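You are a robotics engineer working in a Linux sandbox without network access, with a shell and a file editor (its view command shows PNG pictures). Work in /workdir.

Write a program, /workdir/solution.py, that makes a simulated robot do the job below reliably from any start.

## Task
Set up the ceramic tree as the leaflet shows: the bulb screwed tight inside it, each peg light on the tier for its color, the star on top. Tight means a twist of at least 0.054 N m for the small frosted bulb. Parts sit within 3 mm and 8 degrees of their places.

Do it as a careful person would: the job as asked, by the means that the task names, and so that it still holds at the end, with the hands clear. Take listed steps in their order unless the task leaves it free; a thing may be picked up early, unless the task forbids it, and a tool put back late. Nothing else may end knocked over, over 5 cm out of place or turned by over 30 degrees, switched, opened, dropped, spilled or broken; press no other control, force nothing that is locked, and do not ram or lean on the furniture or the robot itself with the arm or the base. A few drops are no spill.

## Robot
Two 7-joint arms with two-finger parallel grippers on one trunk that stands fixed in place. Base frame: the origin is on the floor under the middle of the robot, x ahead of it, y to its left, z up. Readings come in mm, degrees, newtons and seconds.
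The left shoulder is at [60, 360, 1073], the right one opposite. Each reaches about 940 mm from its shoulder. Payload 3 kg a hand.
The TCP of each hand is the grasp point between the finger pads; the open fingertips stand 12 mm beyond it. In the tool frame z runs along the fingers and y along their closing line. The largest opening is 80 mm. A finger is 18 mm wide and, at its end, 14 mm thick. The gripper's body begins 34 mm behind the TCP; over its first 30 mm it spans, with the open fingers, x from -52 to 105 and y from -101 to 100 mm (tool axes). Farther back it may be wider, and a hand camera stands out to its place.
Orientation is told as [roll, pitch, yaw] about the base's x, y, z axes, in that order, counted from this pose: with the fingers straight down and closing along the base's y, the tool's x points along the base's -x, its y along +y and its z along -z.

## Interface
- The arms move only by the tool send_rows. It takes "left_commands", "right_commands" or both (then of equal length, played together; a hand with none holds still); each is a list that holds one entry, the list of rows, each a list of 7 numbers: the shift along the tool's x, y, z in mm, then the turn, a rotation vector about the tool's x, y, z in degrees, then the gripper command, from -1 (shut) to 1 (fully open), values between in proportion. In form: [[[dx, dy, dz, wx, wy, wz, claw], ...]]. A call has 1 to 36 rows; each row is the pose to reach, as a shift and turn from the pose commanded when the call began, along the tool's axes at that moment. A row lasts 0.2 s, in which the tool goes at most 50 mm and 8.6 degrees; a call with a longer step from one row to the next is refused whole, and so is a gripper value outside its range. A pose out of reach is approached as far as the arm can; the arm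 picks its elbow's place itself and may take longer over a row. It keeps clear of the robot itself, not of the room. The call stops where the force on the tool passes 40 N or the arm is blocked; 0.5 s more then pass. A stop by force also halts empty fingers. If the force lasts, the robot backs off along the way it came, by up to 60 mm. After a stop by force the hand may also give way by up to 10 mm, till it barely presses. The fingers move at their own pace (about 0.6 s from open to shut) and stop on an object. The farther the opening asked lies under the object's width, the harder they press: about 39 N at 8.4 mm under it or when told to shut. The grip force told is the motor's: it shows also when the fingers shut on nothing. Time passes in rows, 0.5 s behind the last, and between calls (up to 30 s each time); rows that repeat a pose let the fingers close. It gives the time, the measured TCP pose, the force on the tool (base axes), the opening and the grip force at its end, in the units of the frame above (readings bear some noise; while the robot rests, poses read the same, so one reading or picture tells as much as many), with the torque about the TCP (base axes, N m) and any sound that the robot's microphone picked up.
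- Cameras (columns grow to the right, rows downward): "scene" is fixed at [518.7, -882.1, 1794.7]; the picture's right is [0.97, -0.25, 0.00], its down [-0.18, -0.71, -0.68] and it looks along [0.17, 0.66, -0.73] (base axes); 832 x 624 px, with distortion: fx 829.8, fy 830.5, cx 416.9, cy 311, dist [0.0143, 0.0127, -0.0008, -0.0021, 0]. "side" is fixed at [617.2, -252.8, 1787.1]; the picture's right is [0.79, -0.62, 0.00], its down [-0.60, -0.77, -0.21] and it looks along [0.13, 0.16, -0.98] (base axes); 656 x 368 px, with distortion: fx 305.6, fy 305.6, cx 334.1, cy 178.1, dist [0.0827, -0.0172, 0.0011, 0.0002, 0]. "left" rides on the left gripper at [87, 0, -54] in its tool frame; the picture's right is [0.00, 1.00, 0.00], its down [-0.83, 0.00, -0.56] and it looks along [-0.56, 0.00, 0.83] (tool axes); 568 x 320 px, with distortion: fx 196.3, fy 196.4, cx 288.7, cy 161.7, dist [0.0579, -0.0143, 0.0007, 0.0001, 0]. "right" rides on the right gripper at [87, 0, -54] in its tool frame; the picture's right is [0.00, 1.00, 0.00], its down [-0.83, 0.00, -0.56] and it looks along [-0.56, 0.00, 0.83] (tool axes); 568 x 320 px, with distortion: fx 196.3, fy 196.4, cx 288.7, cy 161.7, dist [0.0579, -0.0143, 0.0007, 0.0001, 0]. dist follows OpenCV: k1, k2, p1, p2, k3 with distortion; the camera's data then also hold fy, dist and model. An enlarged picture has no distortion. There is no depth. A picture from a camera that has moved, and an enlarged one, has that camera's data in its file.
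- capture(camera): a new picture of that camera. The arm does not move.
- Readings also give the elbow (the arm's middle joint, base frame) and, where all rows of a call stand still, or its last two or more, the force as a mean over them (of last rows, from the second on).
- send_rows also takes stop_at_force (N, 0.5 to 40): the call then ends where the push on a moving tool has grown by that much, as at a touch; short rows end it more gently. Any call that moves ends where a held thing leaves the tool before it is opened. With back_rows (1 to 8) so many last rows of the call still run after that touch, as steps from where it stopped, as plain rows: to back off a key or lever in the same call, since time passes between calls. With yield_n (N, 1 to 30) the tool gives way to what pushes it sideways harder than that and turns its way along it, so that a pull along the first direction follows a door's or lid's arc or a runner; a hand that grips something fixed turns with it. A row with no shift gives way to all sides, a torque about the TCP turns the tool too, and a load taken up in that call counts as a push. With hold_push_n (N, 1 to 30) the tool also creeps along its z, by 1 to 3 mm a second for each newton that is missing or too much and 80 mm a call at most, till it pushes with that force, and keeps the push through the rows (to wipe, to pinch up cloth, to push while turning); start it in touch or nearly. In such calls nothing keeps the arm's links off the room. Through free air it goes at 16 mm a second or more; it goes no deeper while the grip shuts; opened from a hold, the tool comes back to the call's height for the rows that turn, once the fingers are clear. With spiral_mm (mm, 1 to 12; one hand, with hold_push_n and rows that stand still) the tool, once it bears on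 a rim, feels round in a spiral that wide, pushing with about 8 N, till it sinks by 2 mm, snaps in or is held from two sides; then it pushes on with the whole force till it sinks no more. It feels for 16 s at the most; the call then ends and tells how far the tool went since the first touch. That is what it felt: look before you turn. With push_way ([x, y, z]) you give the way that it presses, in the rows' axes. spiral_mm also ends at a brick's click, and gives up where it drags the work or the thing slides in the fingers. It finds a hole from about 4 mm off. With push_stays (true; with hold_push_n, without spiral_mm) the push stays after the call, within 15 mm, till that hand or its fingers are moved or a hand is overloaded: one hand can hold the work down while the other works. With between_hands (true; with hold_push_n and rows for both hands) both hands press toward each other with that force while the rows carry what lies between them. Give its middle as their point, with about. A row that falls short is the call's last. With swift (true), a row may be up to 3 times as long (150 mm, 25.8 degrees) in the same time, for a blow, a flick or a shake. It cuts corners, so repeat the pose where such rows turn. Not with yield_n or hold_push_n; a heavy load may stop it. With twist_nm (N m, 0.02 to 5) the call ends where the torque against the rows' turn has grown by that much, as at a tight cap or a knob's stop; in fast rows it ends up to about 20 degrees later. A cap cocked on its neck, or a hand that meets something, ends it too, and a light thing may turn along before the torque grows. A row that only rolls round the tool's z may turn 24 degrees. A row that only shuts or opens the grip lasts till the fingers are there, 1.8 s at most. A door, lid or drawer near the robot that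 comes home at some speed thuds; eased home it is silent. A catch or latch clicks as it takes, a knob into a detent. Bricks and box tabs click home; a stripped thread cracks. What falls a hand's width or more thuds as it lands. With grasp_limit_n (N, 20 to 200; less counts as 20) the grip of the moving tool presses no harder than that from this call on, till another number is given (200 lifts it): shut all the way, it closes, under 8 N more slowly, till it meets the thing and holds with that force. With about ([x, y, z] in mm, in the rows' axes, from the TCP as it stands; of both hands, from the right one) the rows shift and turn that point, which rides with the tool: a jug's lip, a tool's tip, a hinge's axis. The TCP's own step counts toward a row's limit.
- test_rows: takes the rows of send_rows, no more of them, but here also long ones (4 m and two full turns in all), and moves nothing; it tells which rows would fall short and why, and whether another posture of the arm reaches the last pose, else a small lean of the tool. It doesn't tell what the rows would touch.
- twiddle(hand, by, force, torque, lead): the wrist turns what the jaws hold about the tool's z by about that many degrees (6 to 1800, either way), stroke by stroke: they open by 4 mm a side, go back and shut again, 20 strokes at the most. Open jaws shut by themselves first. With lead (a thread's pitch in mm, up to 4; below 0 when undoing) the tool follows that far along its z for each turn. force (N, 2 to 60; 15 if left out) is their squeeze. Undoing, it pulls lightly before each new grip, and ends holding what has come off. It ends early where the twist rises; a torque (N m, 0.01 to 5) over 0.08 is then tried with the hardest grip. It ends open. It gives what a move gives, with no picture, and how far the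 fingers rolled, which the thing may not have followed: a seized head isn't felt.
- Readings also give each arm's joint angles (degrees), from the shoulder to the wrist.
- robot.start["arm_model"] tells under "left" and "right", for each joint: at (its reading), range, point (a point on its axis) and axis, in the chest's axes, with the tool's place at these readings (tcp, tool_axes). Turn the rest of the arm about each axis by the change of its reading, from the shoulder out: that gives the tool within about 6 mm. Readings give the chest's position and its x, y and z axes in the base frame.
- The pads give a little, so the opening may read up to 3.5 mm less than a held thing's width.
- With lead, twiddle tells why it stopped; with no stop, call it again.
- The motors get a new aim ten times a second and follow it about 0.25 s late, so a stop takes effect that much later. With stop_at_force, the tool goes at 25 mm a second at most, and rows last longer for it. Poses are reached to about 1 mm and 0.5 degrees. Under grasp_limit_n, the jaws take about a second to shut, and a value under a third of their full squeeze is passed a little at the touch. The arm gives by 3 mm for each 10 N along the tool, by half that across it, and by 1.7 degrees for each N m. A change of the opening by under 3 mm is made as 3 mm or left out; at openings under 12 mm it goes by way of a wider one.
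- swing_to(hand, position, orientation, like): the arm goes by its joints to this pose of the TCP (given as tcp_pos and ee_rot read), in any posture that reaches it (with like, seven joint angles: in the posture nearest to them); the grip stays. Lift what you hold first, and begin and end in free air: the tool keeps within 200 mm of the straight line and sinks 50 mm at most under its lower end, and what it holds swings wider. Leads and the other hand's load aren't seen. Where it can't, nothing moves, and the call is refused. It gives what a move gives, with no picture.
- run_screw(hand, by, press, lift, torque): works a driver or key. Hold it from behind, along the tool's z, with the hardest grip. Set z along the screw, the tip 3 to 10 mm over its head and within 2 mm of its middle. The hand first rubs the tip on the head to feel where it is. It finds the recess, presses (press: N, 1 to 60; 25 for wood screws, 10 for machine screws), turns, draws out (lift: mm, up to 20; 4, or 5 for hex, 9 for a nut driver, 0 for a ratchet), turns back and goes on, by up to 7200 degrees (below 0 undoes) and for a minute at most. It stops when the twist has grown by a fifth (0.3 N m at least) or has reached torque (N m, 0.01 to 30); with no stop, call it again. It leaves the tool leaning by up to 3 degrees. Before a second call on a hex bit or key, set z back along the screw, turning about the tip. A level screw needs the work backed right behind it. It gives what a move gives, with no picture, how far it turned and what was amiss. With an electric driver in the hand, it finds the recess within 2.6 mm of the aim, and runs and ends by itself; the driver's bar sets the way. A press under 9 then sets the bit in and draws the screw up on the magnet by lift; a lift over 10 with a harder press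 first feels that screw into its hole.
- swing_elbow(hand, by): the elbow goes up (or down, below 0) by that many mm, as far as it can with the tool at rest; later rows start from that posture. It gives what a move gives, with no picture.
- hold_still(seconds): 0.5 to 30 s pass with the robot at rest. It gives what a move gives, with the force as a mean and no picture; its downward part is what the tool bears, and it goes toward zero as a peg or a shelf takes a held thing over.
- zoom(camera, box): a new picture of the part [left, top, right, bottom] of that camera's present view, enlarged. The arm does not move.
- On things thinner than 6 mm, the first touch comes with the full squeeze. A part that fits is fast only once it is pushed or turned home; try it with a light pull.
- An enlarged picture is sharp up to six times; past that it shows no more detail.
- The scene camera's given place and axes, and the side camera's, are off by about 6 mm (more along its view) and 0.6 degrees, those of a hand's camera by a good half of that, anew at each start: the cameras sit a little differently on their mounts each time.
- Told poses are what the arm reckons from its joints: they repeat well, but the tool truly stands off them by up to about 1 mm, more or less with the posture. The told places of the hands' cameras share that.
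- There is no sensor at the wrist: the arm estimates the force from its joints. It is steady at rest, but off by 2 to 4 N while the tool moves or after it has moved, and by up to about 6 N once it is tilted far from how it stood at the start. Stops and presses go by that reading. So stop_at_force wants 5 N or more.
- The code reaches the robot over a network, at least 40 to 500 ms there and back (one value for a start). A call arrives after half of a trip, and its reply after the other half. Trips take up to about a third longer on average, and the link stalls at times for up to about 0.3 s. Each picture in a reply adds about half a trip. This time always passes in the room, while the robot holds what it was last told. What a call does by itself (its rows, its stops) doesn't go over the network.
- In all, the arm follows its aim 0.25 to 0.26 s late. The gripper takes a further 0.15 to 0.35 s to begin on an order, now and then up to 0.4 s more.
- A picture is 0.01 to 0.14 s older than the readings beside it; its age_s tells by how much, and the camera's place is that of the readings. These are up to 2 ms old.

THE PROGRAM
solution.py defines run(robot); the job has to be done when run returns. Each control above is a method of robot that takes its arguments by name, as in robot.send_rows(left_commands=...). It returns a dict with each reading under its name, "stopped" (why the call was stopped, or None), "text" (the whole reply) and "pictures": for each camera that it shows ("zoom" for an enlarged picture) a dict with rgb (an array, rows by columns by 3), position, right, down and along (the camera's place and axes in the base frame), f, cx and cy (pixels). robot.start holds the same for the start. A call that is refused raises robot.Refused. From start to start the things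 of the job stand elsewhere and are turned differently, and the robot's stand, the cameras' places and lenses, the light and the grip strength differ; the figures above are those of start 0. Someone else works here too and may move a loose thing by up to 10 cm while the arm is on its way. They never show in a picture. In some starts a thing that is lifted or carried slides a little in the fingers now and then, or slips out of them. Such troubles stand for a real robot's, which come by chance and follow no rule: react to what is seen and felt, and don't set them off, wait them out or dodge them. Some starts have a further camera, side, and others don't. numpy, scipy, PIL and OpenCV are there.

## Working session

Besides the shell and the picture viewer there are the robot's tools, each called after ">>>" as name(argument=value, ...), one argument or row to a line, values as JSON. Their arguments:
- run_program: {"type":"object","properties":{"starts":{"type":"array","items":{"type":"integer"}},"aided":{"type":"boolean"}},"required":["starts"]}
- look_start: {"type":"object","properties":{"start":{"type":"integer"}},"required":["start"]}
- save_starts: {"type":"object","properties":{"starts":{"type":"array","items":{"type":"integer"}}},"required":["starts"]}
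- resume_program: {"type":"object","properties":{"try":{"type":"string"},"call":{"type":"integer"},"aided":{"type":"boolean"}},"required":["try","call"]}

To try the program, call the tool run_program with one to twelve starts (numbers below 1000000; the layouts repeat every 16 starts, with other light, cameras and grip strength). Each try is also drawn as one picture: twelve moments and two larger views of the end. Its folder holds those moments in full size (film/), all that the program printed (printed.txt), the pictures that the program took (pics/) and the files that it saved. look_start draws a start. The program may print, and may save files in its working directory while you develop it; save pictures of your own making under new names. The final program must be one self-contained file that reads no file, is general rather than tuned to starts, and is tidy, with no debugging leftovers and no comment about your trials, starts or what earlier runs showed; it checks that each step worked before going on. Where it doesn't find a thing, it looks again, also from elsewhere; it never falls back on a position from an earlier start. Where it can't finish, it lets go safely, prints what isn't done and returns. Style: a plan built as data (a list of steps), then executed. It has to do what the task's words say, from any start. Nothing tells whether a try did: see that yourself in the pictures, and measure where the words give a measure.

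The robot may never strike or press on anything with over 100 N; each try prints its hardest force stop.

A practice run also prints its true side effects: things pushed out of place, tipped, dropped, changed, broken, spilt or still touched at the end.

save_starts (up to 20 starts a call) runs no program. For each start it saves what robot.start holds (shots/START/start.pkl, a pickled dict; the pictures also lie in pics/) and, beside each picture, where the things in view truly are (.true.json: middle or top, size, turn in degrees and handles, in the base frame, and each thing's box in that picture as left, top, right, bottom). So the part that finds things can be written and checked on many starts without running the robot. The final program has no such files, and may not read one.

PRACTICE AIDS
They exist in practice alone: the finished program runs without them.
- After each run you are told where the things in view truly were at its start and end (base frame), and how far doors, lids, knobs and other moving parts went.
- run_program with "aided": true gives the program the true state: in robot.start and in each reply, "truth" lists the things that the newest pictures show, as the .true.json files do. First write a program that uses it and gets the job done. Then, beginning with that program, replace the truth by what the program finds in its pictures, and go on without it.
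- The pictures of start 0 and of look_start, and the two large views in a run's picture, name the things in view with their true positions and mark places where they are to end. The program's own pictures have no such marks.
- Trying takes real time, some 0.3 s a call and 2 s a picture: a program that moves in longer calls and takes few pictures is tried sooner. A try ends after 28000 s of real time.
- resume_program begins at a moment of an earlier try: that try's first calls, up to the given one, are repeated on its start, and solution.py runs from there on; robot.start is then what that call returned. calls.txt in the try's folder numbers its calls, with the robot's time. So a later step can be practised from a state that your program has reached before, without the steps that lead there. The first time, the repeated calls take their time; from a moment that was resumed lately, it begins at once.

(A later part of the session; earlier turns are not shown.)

View /workdir/tmp/m.png

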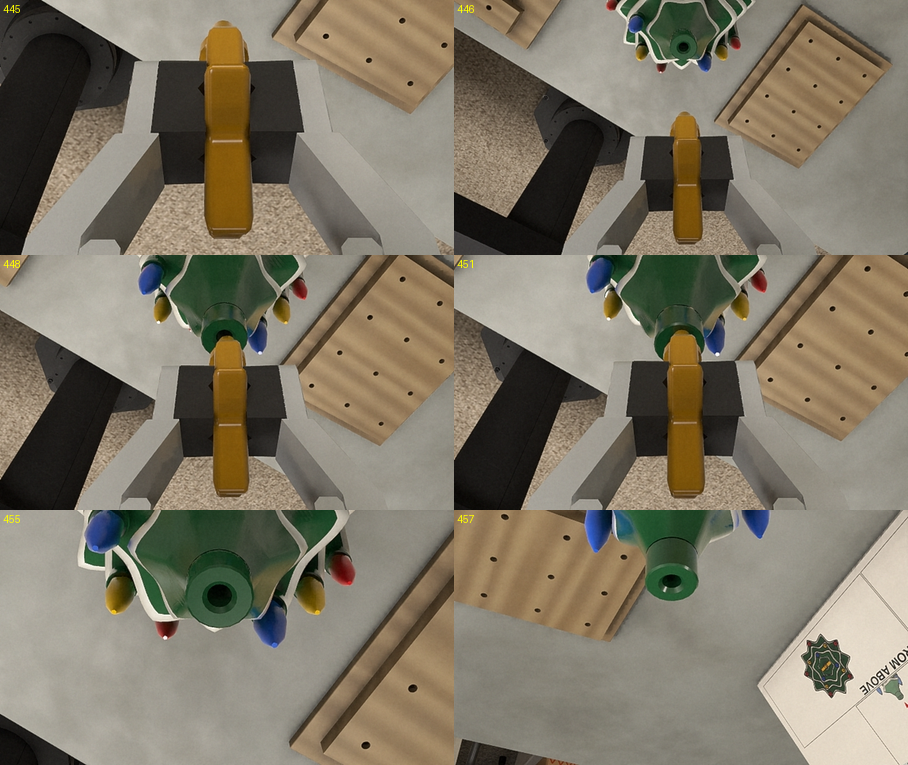

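```bash
cd /workdir && cat src/b_vision.py
```

```text
# ------------------------------------------------------------------------------------------------ pictures

class View:
    """An undistorted picture with the pose of its camera (x right, y down, z along) and of the tool."""

    def __init__(self, picture, camera, tool, gain, opening, load=()):
        self.rgb = picture["rgb"].astype(np.float32) * gain
        self.f, self.centre = picture["f"], np.array([picture["cx"], picture["cy"]]) - 0.5
        self.camera, self.tool, self.opening, self.load = camera, tool, opening, list(load)
        self.size = self.rgb.shape[:2]
        self.cache = {}

    @property
    def eye(self):
        return place_of(self.camera)

    def project(self, points):
        local = (points - self.eye) @ self.camera[:3, :3]
        return local[..., :2] / np.maximum(local[..., 2:], 1.0) * self.f + self.centre

    def scale(self, points):
        """Pixels per mm at these points."""
        return self.f / np.maximum((points - self.eye) @ self.camera[:3, 2], 1.0)

    def rays(self, pixels):
        return np.c_[(pixels - self.centre) / self.f, np.ones(len(pixels))] @ self.camera[:3, :3].T

    @staticmethod
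    def sample(image, pixels):
        return ndimage.map_coordinates(image, [pixels[..., 1], pixels[..., 0]], np.float32, order=1, cval=np.nan)

    def stencil(self, hulls, grow=0):
        """Where these convex pieces lie in the picture."""
        mask = np.zeros(self.size, np.uint8)
        for points in hulls:
            pixels = np.clip(self.project(points[self.scale(points) < self.f / 5]), -8000, 8000)
            if len(pixels):
                cv2.fillConvexPoly(mask, cv2.convexHull(np.round(pixels * 8).astype(np.int32)), 1, shift=3)
        return cv2.dilate(mask, np.ones((2 * grow + 1,) * 2, np.uint8))

    def fingers(self):
        inner = self.opening / 2
        boxes = [((-9, inner + 1, -6), (9, inner + 14, 10)), ((-11, inner + 9, -34), (11, inner + 26, -6))]
        return [carry(self.tool, block(low, high) * [1, side, 1]) for low, high in boxes for side in (-1, 1)]

    def contrast(self, colour):
        """A picture that is bright where things have this colour, in the shade as in the light."""
        if colour not in self.cache:
            shade = (self.rgb.max(2) + 0.6) / 1.3 if colour in (*PEG_COLOURS, "brass") else 1
            self.cache[colour] = self.rgb @ np.array(CONTRASTS[colour], np.float32) / shade
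        return self.cache[colour]

    def mask(self, colour):
        if "masks" not in self.cache:
            self.cache["masks"] = colour_masks(self.rgb)
        return self.cache["masks"][colour]

    def thickness(self, colour):
        """For each pixel, how deep it lies inside a patch of this colour."""
        if (colour, "thickness") not in self.cache:
            mask = cv2.morphologyEx(self.mask(colour).astype(np.uint8), cv2.MORPH_CLOSE, np.ones((3, 3), np.uint8))
            if colour != "white":
                mask = ndimage.binary_fill_holes(mask).astype(np.uint8)
            self.cache[colour, "thickness"] = cv2.distanceTransform(mask, cv2.DIST_L2, 5)
        return self.cache[colour, "thickness"]


CONTRASTS = {"red": (1, -0.8, -0.2), "yellow": (0.5, 0.5, -1), "brass": (0.6, 0.4, -1), "blue": (-0.8, -0.2, 1),
             "white": (0.2, 0.3, 0.5), "black": (-0.3, -0.4, -0.3), "rim": (1, -0.6, 0.6)}


def table_colour(rgb):
    """The commonest near-grey colour of a picture."""
    pixels = rgb.reshape(-1, 3)
    top = pixels.max(1)
    return np.median(pixels[top - pixels.min(1) <= 0.2 * top], axis=0)


def colour_masks(rgb):
    """Colour classes of a picture whose gain makes the table grey, at a level near 1."""
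    hue, saturation, value = cv2.split(cv2.cvtColor(cv2.GaussianBlur(rgb, (0, 0), 0.7), cv2.COLOR_RGB2HSV))
    pale = saturation < 0.13
    level = np.clip(np.median(value[pale]), 0.7, 1.3) if pale.any() else 1.0

    def near(middle, width):
        return np.abs(wrapped(hue - middle)) < width

    return {"red": near(357, 15) & (saturation > 0.42) & (value > 0.25),
            "yellow": (near(47, 11) & (saturation > 0.55) | near(51, 9) & (saturation > 0.38)) & (value > 0.4),
            "brass": near(44, 12) & (saturation > 0.5) | near(48, 8) & (saturation > 0.33),
            "blue": near(225, 22) & (saturation > 0.38) & (value > 0.25),
            "green": near(140, 35) & (saturation > 0.25),
            "wood": near(31, 11) & (saturation > 0.22) & (saturation < 0.65),
            "white": (saturation < 0.2) & (value > 1.14 * level),
            "black": (value < 0.62 * level) & (saturation < 0.4),
            "table": (saturation < 0.1) & (np.abs(value / level - 0.95) < 0.35)}


# ------------------------------------------------------------------------------------------------ fitting

def line_edges(view, colour, points, along, inward):
    """Edge samples on a line; `inward` points to the side that has the colour."""
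    pixels = view.project(points)
    normals = unit(view.project(points + along) - pixels)[:, ::-1] * [1, -1]
    normals *= -np.sign(np.sum((view.project(points + inward) - pixels) * normals, axis=1))[:, None]
    return colour, points, normals


def outline_edges(view, part, ignored, sunk):
    """Edge samples along the outline of a part, but for its stem if that is sunk in a hole."""
    hulls = part.hulls()
    own = view.stencil(hulls)
    for (colour, _), hull in zip(part.shape.pieces, hulls):
        pixels = view.project(hull)
        corners = cv2.convexHull(pixels.astype(np.float32), returnPoints=False)[:, 0]
        corners = np.r_[corners, corners[0]]
        sides = np.diff(pixels[corners], axis=0)
        run = np.r_[0, np.cumsum(norm(sides, axis=1))]
        stations = np.linspace(0, run[-1], int(np.clip(run[-1] / 2, 8, 120)), endpoint=False)
        points = np.transpose([np.interp(stations, run, values) for values in hull[corners].T])
        normals = unit(sides[np.searchsorted(run, stations, "right") - 1])[:, ::-1] * [1, -1]
        seen = view.sample(own | ignored, view.project(points) + 2.5 * normals) == 0
        if sunk:
            seen &= (points - place_of(part.pose)) @ axis_of(part.pose) > STEM - 0.5
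        yield colour, points[seen], normals[seen]


def rim_edges(view, tree, ignored):
    """Edge samples along the visible stretches of the tree's rims."""
    posts = [carry(tree.pose, mouth + lathe((-11, 7.5), (1, 7.5))) for tier in TIERS[:3] for mouth in tier.mouths()]
    hidden = ignored | view.stencil(posts)
    for tier, hull in reversed(list(zip(TIERS, tree.hulls()))):
        angles = np.linspace(0.3, 360.3, tier.tips * 22, endpoint=False)
        points = carry(tree.pose, tier.rim(angles))
        along = unit(carry(tree.pose, tier.rim(angles + 0.2)) - points)
        outward, up = np.cross(along, axis_of(tree.pose)), axis_of(tree.pose)
        seen = np.sum((outward + up) * unit(view.eye - points), axis=1) > 0.4
        seen &= view.sample(hidden, view.project(points)) == 0
        yield line_edges(view, "rim", points[seen], along[seen], (outward - up)[seen])
        hidden = hidden | view.stencil([hull], 2)


def stand_edges(view, stand, ignored):
    """Edge samples round the socket and round those of the red dots that face the camera."""
    def shown(colour, points, along, inward, wanted=True):
        seen = wanted & (view.sample(ignored, view.project(points)) == 0)
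        return line_edges(view, colour, *(np.broadcast_to(values, points.shape)[seen] for values in (points, along, inward)))

    up = axis_of(stand)
    facing = stand @ frame(yaw=bearing(carry(inv(stand), view.eye)))
    ways = ring(1, 0, 60, -60)[:21] @ facing[:3, :3].T
    slope = np.tan(np.radians(elevation(carry(inv(stand), view.eye) - RIM_TOP * UP)))
    yield shown("black", carry(stand, 34.4 * UP) + 11 * ways, np.cross(up, ways), up, slope > 0.42)
    yield shown("black", carry(stand, (SOCKET_TOP - 0.3) * UP) - 10.7 * ways, np.cross(up, ways), ways - up)
    for side in (-1, 1):
        points = np.linspace((1, 11 * side, 35), (1, 11 * side, SOCKET_TOP - 1.5), 15)
        yield shown("black", carry(facing, points), up, -side * facing[:3, 1], points[:, 2] > RIM_TOP + 1.5 - 36 * slope)
    for dot in carry(stand, STAND_DOTS):
        outward, sight = unit(dot - carry(stand, -20 * UP)), unit(view.eye - dot)
        ways = unit(np.cross(sight, ring(1, 0, 16) @ view.camera[:3, :3].T))
        yield shown("red", dot + 2.6 * ways, np.cross(sight, ways), -ways, (ways @ outward > -0.3) & (outward @ sight > 0.1))


PAD_LINES = [((8.75, 3, 9.82), (8.75, 8, 9.82), (0, 0, -1)), ((8.75, 9.15, -4), (8.75, 9.15, 8), (0, -1, 0)),
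             ((7, 7.64, -5.8), (-7, 7.64, -5.8), (0, -1, 0)), ((-8.75, 2, -5.18), (-8.75, 7, -5.18), (0, 0, 1))]


def pad_edges(view, tool):
    """Edge samples along the black finger pads."""
    for (start, end, inward), side in itertools.product(PAD_LINES, (-1, 1)):
        mirror = np.array([1, side, 1])
        points = carry(tool, (np.linspace(start, end, 16) + [0, view.opening / 2, 0]) * mirror)
        yield line_edges(view, "black", points, unit(points[1] - points[0]), tool[:3, :3] @ (inward * mirror))


def trace(view, colour, points, normals, reach):
    """For each edge sample, the plane through the eye in which the nearest strong edge lies, and its strength."""
    pixels = view.project(points)
    span = np.ceil(max(2.0, reach * np.median(view.scale(points))))
    steps = np.arange(-span - 1.5, span + 1.6, 0.5)
    profile = view.sample(view.contrast(colour), pixels[:, None] + normals[:, None] * steps[:, None])
    fall, steps = np.nan_to_num(profile[:, :-4] - profile[:, 4:]), steps[2:-2]
    if colour == "white":
        fall = np.abs(fall)
    best = np.clip(np.argmax(fall * (1 - 0.4 * (steps / steps[-1]) ** 2), axis=1), 1, len(steps) - 2)
    before, peak, after = (fall[np.arange(len(best)), best + k] for k in (-1, 0, 1))
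    offset = steps[best] + np.clip((before - after) / np.minimum(before - 2 * peak + after, -1e-6), -2, 2) / 4
    across = np.sum(((pixels - view.centre) + normals * offset[:, None]) * normals, axis=1) / view.f
    planes = unit(np.c_[normals, -across]) @ view.camera[:3, :3].T
    return planes, np.clip(peak / 0.08 - 0.5, 0, 1)


def fit_edges(views, edges, guess, pivot, play, reach, axes):
    """Moves a pose till its edges lie on those of the pictures.

    `play` holds the expected errors of the guess: three shifts and three turns about `pivot`, along `axes`.
    Returns the pose and the share of the edge samples that agree with it.
    """
    spread = np.r_[play[:3], np.radians(play[3:]), 0.5]
    change, pose, agreed = np.zeros(7), guess, 0.0
    for reach in np.geomspace(reach, 0.8, 5):
        found = [(points, *trace(view, colour, points, normals, reach), np.tile(view.eye, (len(points), 1)),
                  1 / view.scale(points))
                 for view in views for colour, points, normals in edges(view, pose) if len(points)]
        if not found:
            return guess, 0.0
        points, planes, strength, eyes, pixel = (np.concatenate(column) for column in zip(*found))
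        local = carry(inv(pose), points)
        noise = np.hypot(0.1, 0.4 * pixel)
        for _ in range(4):
            points = carry(pose, local)
            miss = np.sum(planes * (points - eyes), axis=1) + change[6] * pixel
            arms = points - pivot - axes @ change[:3]
            slope = np.c_[planes @ axes, np.cross(arms, planes) @ axes, pixel] * spread
            weight = strength / (1 + (miss / np.maximum(reach / 3, noise)) ** 2) / noise ** 2
            weight *= min(1.0, 40 * len(views) / len(miss))
            change += spread * np.linalg.solve(slope.T @ (slope * weight[:, None]) + np.eye(7),
                                               -slope.T @ (weight * miss) - change / np.maximum(spread, 1e-9))
            motion = frame(pivot + axes @ change[:3])
            motion[:3, :3] = Rotation.from_rotvec(axes @ change[3:6]).as_matrix()
            pose = motion @ shifted(guess, -pivot)
        agreed = np.mean(strength * (np.abs(miss) < 3 * noise))
    return pose, agreed


def edges_of(part, views, others=(), held=False, sunk=False):
    """The function that gives the part's edges in a view at a pose."""
    def in_the_way(view):
        nearer = [other for other in others if other not in (part, part.base) and (
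            other.kind == part.kind or other.base is part or view.scale(other.middle) > view.scale(part.middle))]
        return view.stencil(hulls_of(nearer) + view.fingers() + ([] if held else view.load), 2)

    ignored = {view: in_the_way(view) for view in views}
    if part.kind == "tree":
        return lambda view, pose: rim_edges(view, Part("tree", pose), ignored[view])
    if part.kind == "stand":
        return lambda view, pose: stand_edges(view, pose, ignored[view])
    return lambda view, pose: outline_edges(view, Part(part.kind, pose), ignored[view], sunk)


@dataclass
class Guess:
    """Where a fit begins.  The play is along the part's own axes, for a held part along the tool's."""
    pose: np.ndarray
    play: tuple
    reach: float
    handicap: float = 0.0


def fit_part(views, part, guesses, others=(), held=False, sunk=False):
    """The part's pose as the pictures show it, and how well they agree."""
    edges, fits = edges_of(part, views, others, held, sunk), []
    for guess in guesses:
        pose, agreed = fit_edges(views, edges, guess.pose, carry(guess.pose, part.shape.middle * UP),
                                 np.array(guess.play, float), guess.reach, (views[0].tool if held else guess.pose)[:3, :3])
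        fits.append((agreed - guess.handicap, pose, agreed))
    return max(fits, key=lambda fit: fit[0])[1:]


def resting_guesses(part, play, reach):
    pose, shifts = part.pose, (play, play, play)
    if part.kind == "stand":
        return [Guess(pose @ frame(yaw=turn), (play, play, min(play, 1.5), 0, 0, 2), reach, abs(turn) / 200)
                for turn in (0, 6, -6, 12, -12)]
    if part.kind == "tree":
        return [Guess(pose, (*shifts, lean, lean, play), reach, handicap) for lean, handicap in ((0.2, 0), (3, 0.1))]
    twist = 2 * play * (part.kind == "star")
    if part.upright:
        plumb = frame(part.middle - part.shape.middle * UP, yaw=yaw_of(pose))
        return [Guess(plumb, (*shifts, 0, 0, twist), reach), Guess(pose, (*shifts, 10, 10, twist), reach, 0.15)]
    others = [pose @ turn for turn in part.shape.lookalikes if not part.examined and tilt_of(pose @ turn) < 125]
    return [Guess(option, (*shifts, 3 * play, 3 * play, twist), reach) for option in (pose, *others)]


def fit_resting(views, part, others, table, play, reach, like=None):
    """The fit for a part that rests on something, within about `play` mm of where it, or else `like`, is."""
    like = like or part
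    sunk = tilt_of(like.pose) < 25 and like.pose[2, 3] > table + 5
    return fit_part(views, part, resting_guesses(like, play, reach), others, sunk=sunk)


def best_shift(views, edges, pose, offsets, gap):
    """Of the given shifts of a pose, the one whose edges meet the most contrast: (score, shifted pose)."""
    score = np.zeros(len(offsets))
    for view in views:
        for colour, points, normals in edges(view, pose):
            pixels, image = view.project(points + offsets[:, None]), view.contrast(colour)
            step = normals * gap * view.scale(points)[:, None]
            fall = view.sample(image, pixels - step) - view.sample(image, pixels + step)
            score += np.tanh(np.nan_to_num(fall) / 0.6).sum(1)
    return score.max(), shifted(pose, offsets[np.argmax(score)])


def true_mount(view):
    """The camera's pose on the tool, from where the picture shows the finger pads, and how well they agree."""
    sight = unit(place_of(view.tool) - view.eye)
    axes = np.array([view.tool[:3, 1], np.cross(sight, view.tool[:3, 1]), sight])
    _, tool = best_shift([view], pad_edges, view.tool, lattice((9, 0.6), (9, 0.6), (12, 2)) @ axes, 0.6)
    tool, agreed = fit_edges([view], pad_edges, tool, view.eye, np.array([3, 3, 3, 0.22, 0.22, 0.22]), 1.5, axes.T)
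    return inv(tool) @ view.camera, agreed
```

```bash
cd /workdir && cat src/f_scene.py
```

```text
# ------------------------------------------------------------------------------------------------ planning

COUNTS = {"star": 1, "bulb": 1, **{tier.colour: tier.holes for tier in TIERS[:3]}}
LOOKS = (80.0, 25.0)        # how far back from its grip a part is looked at
LEAD_IN = [(0, 0, 32), (5, 26, 32), (10, 52, 32)]     # the way back from over a seat to where it is first looked at
RETREAT = 55.0
VANTAGE_LEANS = [(0, False), (20, False), (35, False), (25, True), (45, True)]
TIGHT = 3.5                 # the cost from which on a move leaves little room


@dataclass(eq=False)
class Move:
    """A planned transfer; `spin` turns the part's frame as the grip needs it, and `goal` is for that frame."""
    hand: Hand
    part: Part
    grip: Grip
    spin: np.ndarray
    goal: np.ndarray
    base: Part
    cost: float

    @property
    def take(self):
        return self.part.pose @ self.spin @ self.grip.approach

    @property
    def give(self):
        return self.goal @ self.grip.tool

    @property
    def hover(self):
        return hover_over(self.part, self.base)


def hover_over(part, base):
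    if part.base is not None:
        return 5.0
    return HANDLING[part.kind].heights[0] if base else 12.0


class Scene:
    """What is known about the things on the table, and which moves that allows."""

    def __init__(self, hands):
        self.hands, self.parts, self.ground = hands, [], None

    def one(self, kind):
        for part in self.parts:
            if part.kind == kind:
                return part
        raise Trouble(f"no {kind} is in sight")

    def loose(self, *kinds):
        return [part for part in self.parts if part.kind in kinds and part.base is None]

    def riders(self, part):
        return [rider for other in self.parts if other.base is part for rider in (other, *self.riders(other))]

    def set_pose(self, part, pose):
        for rider in self.riders(part):
            rider.pose = pose @ inv(part.pose) @ rider.pose
        part.pose = pose

    def level(self, height):
        """Sets the table's height, and lets the parts that are about there rest on it, on a board or in its holes."""
        self.ground.height = height
        for part in self.parts:
            standing = (0, BOARD_HIGH - STEM) if part.kind in PEG_COLOURS else (0,)
            for rise in standing if part.upright else (0, BOARD_LOW, BOARD_HIGH):
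                if part.base is None and abs(height + rise - part.lowest()) < 4.4:
                    self.set_pose(part, shifted(part.pose, (height + rise - part.lowest()) * UP))

    @contextmanager
    def supposing(self, poses=(), without=()):
        """For a while, some parts are elsewhere and others are gone."""
        before = [(part, part.pose) for part in self.parts]
        for part, pose in poses:
            self.set_pose(part, pose)
        self.parts = [part for part in self.parts if part not in without]
        try:
            yield
        finally:
            self.parts = [part for part, _ in before]
            for part, pose in before:
                part.pose = pose

    def space(self, carried=None):
        """The space among the parts; for a carried part, without it, what it bears and what it turns in."""
        gone = [carried, *self.riders(carried)] if carried else []
        if carried and carried.kind == "tree" and carried.base:
            gone += [carried.base, *self.riders(carried.base)]
        return Space(self.ground, [part for part in self.parts if part not in gone])

    def seats(self, kind):
        """The part that takes one of this kind, and the poses in it that are still free."""
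        if kind == "bulb":
            return self.one("stand"), self.one("stand").pose @ frame(BULB_LOOSE * UP) @ SPINS
        if kind == "tree":
            return self.one("stand"), self.one("stand").pose @ frame(TREE_SEAT * UP) @ SPINS[::2]
        tree, tier = self.one("tree"), next(tier for tier in TIERS if tier.colour == kind)
        taken = [place_of(inv(tree.pose) @ part.pose) for part in self.riders(tree)]
        feet = [foot for foot in tier.mouths() - STEM * UP if all(norm(foot - other) > 15 for other in taken)]
        if kind == "star":
            return tree, tree.pose @ frame(feet[0]) @ SPINS[::12]
        return tree, tree.pose @ np.array([frame(foot, yaw=bearing(-foot) + aside)
                                           for foot in feet for aside in range(-45, 46, 15)])

    def seat_near(self, part):
        """The free seat that a loose part may be in, to judge by where it is; None if there is none."""
        _, seats = self.seats(part.kind)
        gaps = norm(carry(seats, [part.shape.middle * UP])[:, 0] - part.middle, axis=1)
        return seats[np.argmin(gaps + apart(seats, part.pose)[1] / 1000)] if gaps.min() < 16 else None

    def footing(self, base):
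        """The frame that a place to set a part down keeps to: the base's, or else the table's."""
        return base.pose if base else frame(self.ground.height * UP)

    @staticmethod
    def pick_costs(space, hand, grip, kind, poses):
        lift = HANDLING[kind].lift
        stops = [(back, 0) for back in (80, 55, 30, 15, 0)] + [(0, lift / 2), (0, lift)]
        return space.cost(hand, grip, poses @ grip.approach, stops, load_balls(kind, inv(grip.tool)))

    @staticmethod
    def place_costs(space, hand, grip, kind, goals, hover):
        stops = [(RETREAT, 0), (RETREAT / 2, 0), (0, 0), (0, hover / 2), (0, hover)]
        if kind not in BIG_PARTS:
            stops += [np.add(stop, (0, hover, 0)) for stop in LEAD_IN]
        return space.cost(hand, grip, goals @ grip.tool, stops, load_balls(kind, inv(grip.tool)))

    def holds(self, part, direct=True):
        """Yields, the better grips first, each (hand, grip, poses, costs) with which the part can be picked up."""
        space = self.space(part)
        for grip in HANDLING[part.kind].grips(part.upright, direct):
            poses = equal_poses(part, levelled=not grip.direct)
            for hand in self.hands:
                costs = self.pick_costs(space, hand, grip, part.kind, poses)
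                if np.isfinite(costs).any():
                    yield hand, grip, poses[np.isfinite(costs)], costs[np.isfinite(costs)]

    def ready(self, part):
        """Whether the part can be picked up so that it can go straight to its seat."""
        return any(costs.min() < 2 for _, _, _, costs in self.holds(part))

    def moves(self, part, goals, base=None):
        """The ways to bring a part to one of the goals, the best first."""
        space, found = self.space(part), []
        for hand, grip, poses, picks in self.holds(part, direct=base is not None):
            if found and grip.handicap > min(move.cost for move in found):
                break
            places = self.place_costs(space, hand, grip, part.kind, goals, hover_over(part, base))
            turns = hand.roll(poses @ grip.approach)[:, None] - hand.roll(goals @ grip.tool)
            costs = grip.handicap + picks[:, None] + places + np.abs(turns) / 500
            for pick, place in zip(*np.unravel_index(np.argsort(costs, axis=None)[:3], costs.shape)):
                if np.isfinite(costs[pick, place]):
                    found.append(Move(hand, part, grip, inv(part.pose) @ poses[pick], goals[place], base, costs[pick, place]))
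        return sorted(found, key=lambda move: move.cost)

    def vantages(self, part):
        """Up to two (hand, tool pose) from which a small part is in plain sight, from different sides."""
        space, options = self.space(part), []
        for hand, (lean, flipped) in itertools.product(self.hands, VANTAGE_LEANS):
            tools = backed(frame(part.middle) @ SPINS[::2] @ hold(lean, 0, flipped=flipped), LOOKS[0])
            sight = balls_at(np.linspace(place_of(hand.mount), LOOKS[0] * UP, 14, endpoint=False), 2)
            ways = unit(part.middle - place_of(tools @ hand.mount))
            costs = space.cost(hand, hand.grip, tools, [(0, 0)], sight) + np.abs(elevation(ways) + 40) / 50
            options += [option for option in zip(costs, ways, itertools.repeat(hand), tools) if np.isfinite(option[0])]
        if not options:
            return []
        _, way, hand, tool = min(options, key=lambda option: option[0])
        second = min(options, key=lambda option: option[0] + 3 * abs(option[1] @ way - 0.4) + 0.6 * (option[2] is not hand))
        return [(hand, tool), second[2:]]

    def seat_moves(self, part, limit=np.inf):
        base, seats = self.seats(part.kind)
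        return [move for move in self.moves(part, seats, base) if move.cost < limit]

    def way(self, move):
        """All stops of a move from where its hand is now; None if things are in the way."""
        hand, grip, part = move.hand, move.grip, move.part
        take, give = move.take, move.give
        lifted, aimed = backed(take, rise=lift_of(move)), first_aim(give, part.kind, move.hover)
        there = self.space().route(hand, grip, hand.tool, backed(take, LOOKS[0]))
        over = there and self.space(part).route(hand, grip, lifted, aimed, load_balls(part.kind, inv(grip.tool)))
        return over and [*there, take, lifted, *over, give, backed(give, RETREAT)]

    def best_turn(self, parts, limit):
        """A pose of the tree on its stand that lets one of these parts be set in, with many more seats in reach."""
        tree, kind = self.one("tree"), parts[0].kind
        usable = {}
        for part in parts:
            for hand, grip, _, costs in self.holds(part):
                usable.setdefault((hand, part.upright), grip)

        def merit(pose):
            with self.supposing([(tree, pose)]):
                space, (_, seats) = self.space(), self.seats(kind)
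                costs = np.min([self.place_costs(space, hand, grip, kind, seats, HANDLING[kind].heights[0])
                                for (hand, _), grip in usable.items()], axis=0)
                _, holes = np.unique(place_of(seats).round(), axis=0, return_inverse=True)
            return sum(max(0.0, 1 - costs[holes == hole].min() / 5) for hole in set(holes))

        poses = frame(place_of(tree.pose), yaw=yaw_of(tree.base.pose)) @ SPINS[::2]
        turns = np.abs(wrapped(yaw_of(poses) - yaw_of(tree.pose)))
        merits = np.array([merit(pose) if usable and turn > 15 else 0 for pose, turn in zip(poses, turns)])
        for k in [k for k in np.argsort(turns / 2000 - merits) if merits[k] > 0][:4]:
            with self.supposing([(tree, poses[k])]):
                if any(self.way(move) for part in parts for move in self.seat_moves(part, limit)[:3]):
                    return poses[k]
        return None

    def finished(self, site):
        """Supposes the stand at the site with the tree on it, unless the tree is on its stand already."""
        stand, tree = self.one("stand"), self.one("tree")
        return self.supposing([] if tree.base else [(stand, frame(site)), (tree, frame(site + TREE_SEAT * UP))])

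    def screw_moves(self):
        """The ways to take the bulb from above with room to turn it, the best first."""
        bulb, found = self.one("bulb"), []
        space, poses = self.space(bulb), frame(place_of(bulb.pose)) @ SPINS
        for hand in self.hands:
            costs = space.cost(hand, SCREW_GRIP, poses @ SCREW_GRIP.tool, [(80, 0), (40, 0), (0, 0), (-8, 0)])
            costs = np.max([np.roll(costs, step) for step in range(-1, 11)], axis=0)
            found += [Move(hand, bulb, SCREW_GRIP, inv(bulb.pose) @ pose, pose, None, cost)
                      for pose, cost in zip(poses, costs) if np.isfinite(cost)]
        return sorted(found, key=lambda move: move.cost)

    def suits(self, site):
        """Whether the whole job can be done with the stand at this site, once the small parts are out of the way."""
        stand, tree, bulb, star = (self.one(kind) for kind in ("stand", "tree", "bulb", "star"))
        with self.supposing(without=self.loose(*PEG_COLOURS)):
            with self.supposing([(stand, frame(site)), (bulb, frame(site + BULB_LOOSE * UP))]):
                if not (self.screw_moves() and self.moves(tree, self.seats("tree")[1], stand)):
                    return False
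                with self.finished(site):
                    if not self.ready(star):
                        return False
            with self.supposing(without=[bulb]):
                return norm(site - place_of(stand.pose)) < 10 or bool(self.moves(stand, frame(site) @ SPINS))

    def spots(self, step):
        """Places all over the table, with their level distances from the shoulders."""
        spots = lattice((220, step), (480, step), (0, 1)) + [self.hands[0].shoulder[0] + 620, 0, self.ground.height]
        return spots, cdist(spots[:, :2], [hand.shoulder[:2] for hand in self.hands])

    def choose_site(self):
        """A place for the stand that both arms can work at, with as few small parts to clear away as can be."""
        stand, small = self.one("stand"), self.loose("bulb", *PEG_COLOURS)
        spots, reach = self.spots(10)
        spots[np.argmin(norm(spots - place_of(stand.pose), axis=1))] = place_of(stand.pose)
        good = (reach.min(1) < 765) & (reach.max(1) < 860) & (self.ground.inside(spots) > 80)
        spots, reach = spots[good], reach[good]
        with self.supposing(without=[stand, *self.riders(stand), *small]):
            room = self.space().room(spots)
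        offsets = np.array([part.middle for part in small]).reshape(-1, 1, 3)[..., :2] - spots[:, :2]
        gaps = norm(offsets, axis=2)
        cost = np.sum((gaps < 108) + 0.6 * ((gaps < 200) & (offsets[..., 0] > 20)), axis=0)
        cost += np.maximum(reach - 720, 0).sum(1) / 100 + np.maximum(90 - room, 0) / 20
        cost += norm(spots - place_of(stand.pose), axis=1) > 1
        for k in [k for k in np.argsort(cost) if room[k] > 71][:60]:
            if self.suits(spots[k]):
                return spots[k]
        raise Trouble("there is no room for the stand")

    def resting_places(self, hand):
        """Tool poses at which the held part rests as it did before: at free spots if it is small, and where it was."""
        tool, pose = hand.source
        before, space = Part(hand.load.kind, pose), self.space(hand.load)
        spots, reach = self.spots(20)
        spots = spots[(space.room(spots) > 50) & (self.ground.inside(spots) > 60) & (reach.min(1) < 760)]
        if before.kind in BIG_PARTS or not len(spots):
            return [tool]
        rest = shifted(tool, -np.r_[before.middle[:2], before.lowest()])
        nearest = spots[np.argsort(norm(spots - place_of(hand.tool), axis=1))[:30]]
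        tools = np.vstack([frame(spot) @ SPINS[::2] @ rest for spot in nearest])
        costs = space.cost(hand, hand.grip, tools, [(0, 2), (0, 40), (35, 2)]) + apart(tools, hand.tool)[1] / 90
        return [*(tools[k] for k in np.argsort(costs)[:3] if np.isfinite(costs[k])), tool]

    def parking_moves(self, part, site, avoid=()):
        """The ways to set a small part down, as it stands or lies, where it will be ready for the tree."""
        spots, reach = self.spots(20)
        good = (reach.min(1) < 790) & (self.ground.inside(spots) > (35 if part.upright else 60)) & (norm(spots - site, axis=1) > 125)
        spots, reach = spots[good], reach[good]
        room = self.space(part).room(spots)
        cost = norm(spots - part.middle, axis=1) / 200 + np.maximum(60 - room, 0) / 15 + np.maximum(reach.min(1) - 720, 0) / 50
        for place in (part.middle, *avoid):
            cost += np.maximum(110 - norm(spots - place, axis=1), 0) / 20
        rest = np.eye(4) if part.upright else frame(pitch=90) @ frame(-part.shape.middle * UP)
        rest = shifted(rest, -lowest_point(rest, part.shape.balls) * UP)
        for k in [k for k in np.argsort(cost) if room[k] > 32][:25]:
            goals = frame(spots[k]) @ SPINS @ rest
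            with self.supposing([(self.one("stand"), frame(site))]) if part.kind == "bulb" else self.finished(site):
                space = self.space(part)
                later = np.min([self.pick_costs(space, hand, grip, part.kind, goals) for hand in self.hands
                                for grip in HANDLING[part.kind].grips(part.upright, True)], axis=0)
            later = np.max([np.roll(later, turn) for turn in (-1, 0, 1)], axis=0)
            moves = self.moves(part, goals[later < 1.6]) if later.min() < 1.6 else []
            if moves:
                return moves
        return []


def load_balls(kind, grasp):
    """The balls of a held part in the tool's frame."""
    return Part(kind, grasp).balls()


def lift_of(move):
    return move.hover if move.part.base else HANDLING[move.part.kind].lift


def first_aim(give, kind, hover):
    """Where the carrying ends: over the goal for the big parts, with a view of it for the small ones."""
    over = backed(give, rise=hover)
    return over if kind in BIG_PARTS else backed(over, *LEAD_IN[-1])
```

```bash
cd /workdir && cat src/c_search.py
```

```text
# ------------------------------------------------------------------------------------------------ searching

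LOOKS_LIKE = {"yellow": ("yellow", "star", "bulb"), "brass": ("yellow", "star"), "white": ("stand", "tree"),
              "red": ("red",), "blue": ("blue",)}


class Evidence:
    """What some pictures tell about new parts, given the parts that are known already."""

    def __init__(self, views, known):
        self.views = views
        self.stencils = [(part.kind, view, view.stencil(part.hulls(), 2)) for part in known for view in views]
        self.stencils += [("fingers", view, view.stencil(view.fingers(), 3)) for view in views]

    def covered(self, view, kinds=None):
        layers = [mask for kind, owner, mask in self.stencils if owner is view and (kinds is None or kind in kinds)]
        return np.max(layers, axis=0) if layers else np.zeros(view.size, np.uint8)

    def support(self, colour, balls):
        """How fully the balls lie in patches of the colour (0 to 1), and in how many pictures that could be told."""
        total, count = np.zeros(balls.shape[:-1]), np.zeros(balls.shape[:-1])
        for view in self.views:
            pixels = view.project(balls[..., :3])
            fill = view.sample(view.thickness(colour), pixels) / view.scale(balls[..., :3]) / balls[..., 3]
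            telling = view.sample(self.covered(view, LOOKS_LIKE[colour]), pixels) == 0
            telling &= (view.sample(self.covered(view), pixels) == 0) | (fill > 0.3)
            total += np.where(telling, np.minimum(fill, 1), 0)
            count += telling
        return total, count

    def score(self, shape, poses):
        """How well the shape at each of the poses is borne out (0 to 1)."""
        scores = []
        for colour, cores in shape.cores:
            centres = carry(poses, cores[:, :3])
            balls = np.concatenate([centres, np.broadcast_to(cores[:, 3:], centres.shape[:-1] + (1,))], axis=-1)
            total, count = (values.mean(-1) for values in self.support(colour, balls))
            scores.append(total / (np.maximum(count, min(2, len(self.views))) + 0.15))
        return np.min(scores, axis=0)

    def seeds(self, shape, heights):
        """Places where the thickest spot of such a shape may be."""
        colour, cores = shape.cores[0]
        radius, places = cores[:, 3].max(), []
        for view in self.views:
            thickness = view.thickness(colour)
            crest = (thickness > 0.93 * ndimage.maximum_filter(thickness, 5)) & (thickness > 1.5)
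            rows, columns = np.nonzero(crest & (self.covered(view, LOOKS_LIKE[colour]) == 0))
            _, chosen = np.unique(rows // 3 * 10000 + columns // 3, return_index=True)
            rows, columns = rows[chosen], columns[chosen]
            rays = view.rays(np.c_[columns, rows])
            points = view.eye + rays[:, None] * ((heights - view.eye[2]) / rays[:, 2:])[..., None]
            size = thickness[rows, columns][:, None] / view.scale(points) / radius
            places.append(points[(size > 0.55) & (size < 2.4) & (rays[:, 2:] < 0)])
        places = np.vstack(places)
        total, count = self.support(colour, balls_at(places, radius))
        merit = total / (np.maximum(count, min(2, len(self.views))) + 0.5)
        order = np.argsort(-merit)
        order = order[merit[order] > 0.4]
        _, chosen = np.unique(np.round(places[order] / 3), axis=0, return_index=True)
        return places[order[np.sort(chosen)]]


def attitudes(kind):
    """The ways a part may stand or lie, each with a small handicap if it is an unusual one."""
    spins = range(0, 180, 15) if kind == "star" else [0]
    options = [(frame(yaw=spin), 0.0) for spin in spins]
    for tilt, handicap in ((30, 0.1), (60, 0.1), (90, 0.03), (105, 0.05)):
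        options += [(frame(pitch=tilt, yaw=way) @ frame(yaw=90), handicap) for way in range(0, 360, 15)]
    poses, handicaps = zip(*options)
    return np.array(poses), np.array(handicaps)


def search(kind, count, views, known, table, floors):
    """Up to `count` small parts of this kind in the pictures that rest between two heights over the table."""
    shape, found = SHAPES[kind], []
    turns, handicaps = attitudes(kind)
    turns = turns @ frame(-shape.middle * UP)
    drops = lowest_point(turns, shape.balls) - table
    heights = np.arange(floors[0] - drops.max(), floors[1] - drops.min(), 1.5)
    while len(found) < count:
        evidence = Evidence(views, known + found)
        seeds = evidence.seeds(shape, heights)[:16000 // len(turns)]
        rests = seeds[:, 2:] + drops
        seed, turn = np.nonzero((rests > floors[0]) & (rests < floors[1]))
        if not len(seed):
            break
        poses = shifted(turns[turn], seeds[seed])
        scores = evidence.score(shape, poses) - handicaps[turn]
        if scores.max() < 0.5:
            break
        order = np.argsort(-scores)
        _, firsts = np.unique(tilt_of(poses[order]).round(), return_index=True)
        options = []
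        for k in order[np.sort(firsts)]:
            if scores[k] > scores.max() - 0.2 and all(merit < scores[k] + 0.9 for merit, _ in options):
                part = Part(kind, poses[k])
                part.pose, agreed = fit_resting(views, part, known + found, table, 4, 3.5)
                options.append((scores[k] + agreed, part))
        merit, part = max(options, key=lambda option: option[0])
        if merit < 1:
            break
        found.append(part)
    return found


def search_near(views, part, others, table):
    """A stand-in for the part where close views show it, if it has moved a little; None if they don't show it."""
    if part.kind in BIG_PARTS:
        edges, offsets = edges_of(part, views, others), lattice((18, 2), (18, 2), (0, 1))
        results = [best_shift(views, edges, part.pose @ frame(yaw=turn), offsets, 1.5) for turn in np.arange(-15, 15, 2.5)]
        return Part(part.kind, max(results, key=lambda result: result[0])[1])
    floor = part.lowest() - table
    known = [other for other in others if other is not part]
    return next(iter(search(part.kind, 1, views, known, table, (-3, floor + 30))), None)


def hole_darkness(views, tree):
    """How dark the places of the tree's holes are against the glaze round them."""
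    total = 0.0
    for view, tier in itertools.product(views, TIERS[:3]):
        mouths = carry(tree, tier.mouths())
        mouths = mouths[np.sum(unit(mouths - place_of(tree) - tier.hole_height * UP) * unit(view.eye - mouths), 1) > -0.1]
        light = view.rgb[..., 1]
        inside = view.sample(light, view.project(mouths[:, None] + ring(1, -1, 4))).mean(1)
        around = view.sample(light, view.project(mouths[:, None] + ring(5.3, 0, 10)))
        total += np.nansum(np.clip(1 - inside / (np.sort(around, axis=1)[:, 2] + 0.01), 0, 0.5))
    return total


def search_tree(views, foot_heights, known):
    """The tree, found by its green body and then by its rims; None if the pictures don't show it."""
    eyes = np.mean([view.eye for view in views], axis=0)
    spots = lattice((500, 10), (700, 10), (0, 1)) + [eyes[0] + 200, eyes[1], np.mean(foot_heights)]
    body = np.vstack([ring(45, 45, 6), ring(30, 90, 5), ring(15, 135, 4), [[0, 0, 175]]])
    seen = np.array([view.sample(cv2.blur(view.mask("green").astype(np.float32), (15, 15)),
                                 view.project(spots[:, None] + body)) for view in views])
    green = np.nansum(seen, axis=(0, 2)) / (np.isfinite(seen).sum((0, 2)) + len(body))
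    if green.max() < 0.2:
        return None
    spot = spots[green > 0.9 * green.max()].mean(0)
    views = [views[k] for k in np.argsort(-np.nansum(seen[:, np.argmax(green)], axis=1))[:3]]
    offsets = np.vstack([lattice((24, 3), (24, 3), (0, 1)) + (height - spot[2]) * UP for height in foot_heights])

    def edges(view, pose):
        for colour, points, normals in rim_edges(view, Part("tree", pose), np.zeros(view.size, np.uint8)):
            yield colour, points[::3], normals[::3]

    _, pose = max((best_shift(views, edges, frame(spot, yaw=yaw), offsets, 2.5) for yaw in range(0, 180, 5)),
                  key=lambda result: result[0])
    tree = Part("tree", pose)
    pose, agreed = fit_resting(views, tree, known, foot_heights[0], 4, 3.5)
    pose = max((pose, pose @ frame(yaw=180)), key=lambda option: hole_darkness(views, option))
    return Part("tree", pose) if agreed > 0.45 else None


def search_stand(views, foot_heights):
    """The stand, found by its ring of red dots; None if the pictures don't show it."""
    cell, size, border = 2.5, np.array([400, 560]), 24
    corner = np.r_[np.mean([view.eye for view in views], axis=0)[:2] + [200, 0] - cell * size / 2, 0]
    specks = [cv2.morphologyEx(view.contrast("red"), cv2.MORPH_TOPHAT, np.ones((9, 9), np.uint8)) for view in views]
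    specks = [cv2.GaussianBlur(cv2.dilate(np.clip(image / 0.2 - 0.4, 0, 1), None), (0, 0), 1) for image in specks]
    square = np.float32([[0, 0], [1, 0], [1, 1], [0, 1]]) * 60 + size / 2
    options = []
    for height in foot_heights:
        points = corner + np.c_[square * cell, np.full(4, height + STAND_DOTS[0, 2])]
        plan = sum(cv2.warpPerspective(image, cv2.getPerspectiveTransform(
            np.float32(view.project(points)), np.float32(square)), tuple(size)) for view, image in zip(views, specks))
        plan = np.sqrt(plan.T.clip(max=3))
        for yaw in np.arange(0, 30, 2.5):
            starts = np.round(carry(frame(yaw=yaw), STAND_DOTS)[:, :2] / cell).astype(int) + border
            score = sum(plan[x:x + size[0] - 2 * border, y:y + size[1] - 2 * border] for x, y in starts)
            best = np.add(np.unravel_index(np.argmax(score), score.shape), border)
            options.append((score.max() / len(STAND_DOTS), frame(corner + [*best * cell, height], yaw=yaw)))
    score, pose = max(options, key=lambda option: option[0])
    stand = Part("stand", pose)
    stand.pose, _ = fit_resting(views, stand, (), pose[2, 3], 3, 2.5)
    return stand if score > 1 else None


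class Board:
    """A flat wooden board with a raised block on it."""

    def __init__(self, pose, half, block_shift, block_half):
        self.pose, self.half = pose, half
        self.filling = np.vstack([slab(half, BOARD_LOW), slab(block_half, BOARD_HIGH) + [block_shift, 0, 0, 0]])

    def balls(self):
        return balls_at(carry(self.pose, self.filling[:, :3]), self.filling[:, 3])


def slab(half, top):
    """Balls that fill a slab."""
    def grid(inset, step):
        spans = [np.linspace(inset - side, side - inset, int(2 * side / step) + 2) for side in half]
        return np.array([(x, y, top - inset) for x in spans[0] for y in spans[1]])

    edge = grid(2, 3.0)
    return np.vstack([balls_at(edge[np.any(np.abs(edge[:, :2]) > half - 2.1, axis=1)], 2.6), balls_at(grid(8, 8.0), 8.5)])


class Ground:
    """The table top and the wooden boards on it, from what the pictures show between the parts."""
    CELL = 2.0

    def __init__(self, views, parts, height):
        self.height = height
        middles = np.array([part.middle for part in parts])
        self.far_end = middles[:, 0].max() + 85
        self.corner = middles[:, :2].min(0) - 220
        counts = ((middles[:, :2].max(0) + 220 - self.corner) / self.CELL).astype(int)
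        self.top = self.outline(self.share(views, parts, "table", counts, 0) > 0.6)
        self.boards = [self.board(pose, half, parts) for pose, half in self.rectangles(views, parts)]

    def share(self, views, parts, colour, counts, rise):
        """For each cell, the share of the pictures with a free view of it that show it in this colour."""
        cells = self.corner + self.CELL * np.stack(np.mgrid[:counts[0], :counts[1]], axis=-1)
        points, evidence = np.dstack([cells, np.full(counts, self.height + rise)]), Evidence(views, parts)
        votes = np.array([view.sample(np.where(evidence.covered(view), np.nan, view.mask(colour)), view.project(points))
                          for view in views])
        return np.nansum(votes, axis=0) / np.maximum(np.isfinite(votes).sum(0), 1)

    def outline(self, bare):
        """For each cell, how far it lies inside the table's edge."""
        labels, _ = ndimage.label(ndimage.binary_opening(bare, iterations=4))
        largest = labels == np.argmax(np.bincount(labels[labels > 0]))
        top = cv2.fillConvexPoly(np.zeros(bare.shape, np.uint8), cv2.convexHull(cv2.findNonZero(np.uint8(largest))), 1)
        return ndimage.distance_transform_edt(np.pad(top, 1))[1:-1, 1:-1] * self.CELL

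    def rectangles(self, views, parts):
        """Yields the pose and the half size of each large patch of wood on the table."""
        wood = self.share(views, parts, "wood", self.top.shape, BOARD_LOW) > 0.7
        labels, count = ndimage.label(ndimage.binary_opening(wood, iterations=2) & (self.top > 3))
        for label in range(1, count + 1):
            cells = self.corner + self.CELL * np.argwhere(labels == label)
            if len(cells) * self.CELL ** 2 > 12000:
                middle, size, turn = cv2.minAreaRect(cells.astype(np.float32))
                yield frame([*middle, 0], yaw=turn + 90 * (size[0] < size[1])), np.sort(size)[::-1] / 2 + 1

    @staticmethod
    def board(pose, half, parts):
        """The tree's board, with the star's block at one end, or else the pegs' board."""
        stars = [carry(inv(pose), part.middle) for part in parts if part.kind == "star"]
        if stars and np.all(np.abs(stars[0][:2]) < half):
            return Board(pose, half, np.sign(stars[0][0]) * (half[0] - 31), np.array([21, 83]))
        return Board(pose, half, 0, half - 13)

    def follow_boards(self, views, parts):
        """Notes where the boards are now, as far as the pictures show them whole."""
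        for (pose, half), board in itertools.product(self.rectangles(views, parts), self.boards):
            if np.abs(half - board.half).max() < 5 and norm(place_of(pose) - place_of(board.pose)) < 130:
                turn = wrapped(yaw_of(pose) - yaw_of(board.pose), 180)
                board.pose = frame(place_of(pose), yaw=yaw_of(board.pose) + turn)

    def balls(self):
        return np.vstack([np.zeros((1, 4))] + [board.balls() for board in self.boards]) + [0, 0, self.height, 0]

    def inside(self, points):
        """How far the points lie inside the table's edge."""
        cells = (np.atleast_2d(points)[:, :2] - self.corner) / self.CELL
        return ndimage.map_coordinates(self.top, cells.T, order=1)
```

```bash
cd /workdir && grep -E "MOVE|TROUBLE|IDENTIFY|REPLAN" runs/020_start1706/dbg.txt | sed -E 's/TROUBLE .*\| /TROUBLE /' | cut -c1-190 | sed -n '14,50p'; cat runs/020_start1706/printed.txt | tail -5
```

```text
[ 257  547.5] MOVE right red seat up [ 586.3 -210.8  776.9] [  0. -26. 105.] -> [659.5  34.3 837. ] [ -0.1 -26.   52.1] cost 0.57 skew 0.0 w 11.6
[ 277  577.7] MOVE right yellow seat up [595.2 198.9 776.8] [ -0. -26.  15.] -> [670.1  53.2 882.9] [ -0.  -25.9  43.9] cost 0.53 skew 0.0 w 11.6
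[ 297  606.9] MOVE right yellow seat up [ 765.1 -120.9  787.7] [  0. -26.  90.] -> [754.1  29.3 883.2] [  0.1 -25.9 104.1] cost 1.23 skew 0.0 w 11.6
[ 318  642.5] MOVE left yellow seat up [ 709.5 -160.   787.7] [  0. -26. -45.] -> [694.8 141.3 883.6] [  0.1 -26.  -75.9] cost 1.12 skew 0.0 w 11.6
[ 363  708.4] MOVE left tree seat up [728.6  72.6 983. ] [ -0.1   3.  -76.1] -> [725.8  82.4 983.2] [  0.    0.  -47.1] cost 0.06 skew 0.0 w 18
[ 365  711.7] REPLAN
[ 366  711.7] MOVE left yellow seat up [ 621.3 -238.3  776.7] [  0. -26. -75.] -> [780.1 114.2 884.2] [  -0.1  -26.  -122.7] cost 2.73 skew 0.0 w 11.6
[ 405  769.4] TROUBLE insert:1832 the yellow part does not go into its hole
[ 425  816.9] IDENTIFY True 16 table 750.2623742887424 3s
[ 427  823.7] MOVE left yellow seat up [619.1 465.3 777.1] [  0.  -23.9 -92.9] -> [776.2 117.  883.4] [   0.   -26.1 -119.8] cost 2.69 skew 0.0 w 11.6
[ 454  870.6] MOVE right blue seat up [564.5  21.7 777. ] [  0. -26.  75.] -> [677.7  63.5 929.3] [  0.9 -26.9  14.5] cost 0.95 skew 0.0 w 11.6
[ 476  909.8] MOVE left blue seat up [579.8 -55.6 776.9] [  0. -26. -90.] -> [734.7 125.6 927.7] [   0.4  -25.7 -105. ] cost 0.81 skew 0.0 w 11.6
[ 501  949.5] MOVE left tree seat up [722.7  80.  980.9] [  0.2  -0.  -44.9] -> [723.2  80.5 980.9] [  0.    0.  -77.1] cost 0.07 skew 0.0 w 18
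[ 519  980.1] MOVE right blue seat up [ 763.7 -170.9  788. ] [  0. -26.  90.] -> [733.1  38.3 927.6] [ -0.  -26.  101.4] cost 1.39 skew 0.0 w 11.6
[ 527  995.5] TROUBLE move:1010 the blue part slipped out of the fingers
[ 543 1024.4] IDENTIFY True 16 table 750.2755238156308 3s
[ 550 1047.1] MOVE right blue seat lying [ 736.4 -127.1  789.4] [  -0.    34.1 -162.7] -> [730.4  34.3 922.1] [  0.1 -52.9  86.3] cost 3.49 skew 0.0 w 11.6
[ 552 1055.6] REPLAN
[ 555 1065.6] MOVE left tree seat up [723.4  82.6 981. ] [ -0.1  -0.1 -48.6] -> [723.2  82.1 981. ] [  0.    0.  -77.1] cost 0.06 skew 0.0 w 18
[ 571 1089.7] MOVE left blue seat lying [ 734.6 -126.6  790.2] [   0.    47.3 -162.2] -> [708.   35.7 922.3] [  0.1 -53.   57.8] cost 3.43 skew 0.0 w 11.6
[ 573 1095.2] REPLAN
[ 575 1103.3] MOVE right blue seat lying [ 735.8 -129.1  789.8] [   0.    33.9 -162.2] -> [712.9  34.2 922.2] [  0.  -53.   87.8] cost 3.41 skew 0.0 w 11.6
[ 578 1113.0] REPLAN
[ 581 1122.9] MOVE left blue seat lying [ 734.2 -126.7  790.3] [   0.    48.4 -162.3] -> [708.   35.7 922.3] [  0.1 -53.   57.8] cost 3.38 skew 0.0 w 11.6
[ 583 1130.8] REPLAN
[ 585 1138.8] MOVE right blue seat lying [ 736.1 -129.   789.8] [   0.    34.  -162.2] -> [712.9  34.2 922.2] [  0.  -53.   87.8] cost 3.40 skew 0.0 w 11.6
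[ 588 1148.5] REPLAN
[ 591 1158.4] MOVE left blue seat lying [ 734.4 -126.5  790.3] [   0.    47.1 -162.3] -> [708.   35.7 922.3] [  0.1 -53.   57.8] cost 3.41 skew 0.0 w 11.6
[ 593 1166.2] REPLAN
[ 595 1174.2] MOVE right blue seat lying [ 736.  -129.2  789.9] [   0.    33.8 -162.2] -> [712.9  34.2 922.2] [  0.  -53.   87.8] cost 3.40 skew 0.0 w 11.6
[ 598 1183.9] REPLAN
[ 601 1193.8] MOVE left blue seat lying [ 734.3 -126.7  790.4] [   0.    48.4 -162.4] -> [708.   35.7 922.3] [  0.1 -53.   57.8] cost 3.37 skew 0.0 w 11.6
[ 603 1201.6] REPLAN
[ 605 1209.6] MOVE right blue seat lying [ 735.9 -128.9  789.8] [   0.    33.9 -162.2] -> [712.9  34.2 922.2] [  0.  -53.   87.8] cost 3.41 skew 0.0 w 11.6
[ 608 1219.4] REPLAN
[ 611 1229.2] MOVE left blue seat lying [ 734.3 -126.7  790.4] [   0.    47.7 -162.4] -> [708.   35.7 922.3] [  0.1 -53.   57.8] cost 3.39 skew 0.0 w 11.6
[ 613 1237.1] REPLAN
Could not set the yellow pegs into their tier: the yellow part does not go into its hole.
Could not set the blue pegs into their tier: the blue part slipped out of the fingers.
Not done: set the blue pegs into their tier; set the star on top; look the tree over.
```

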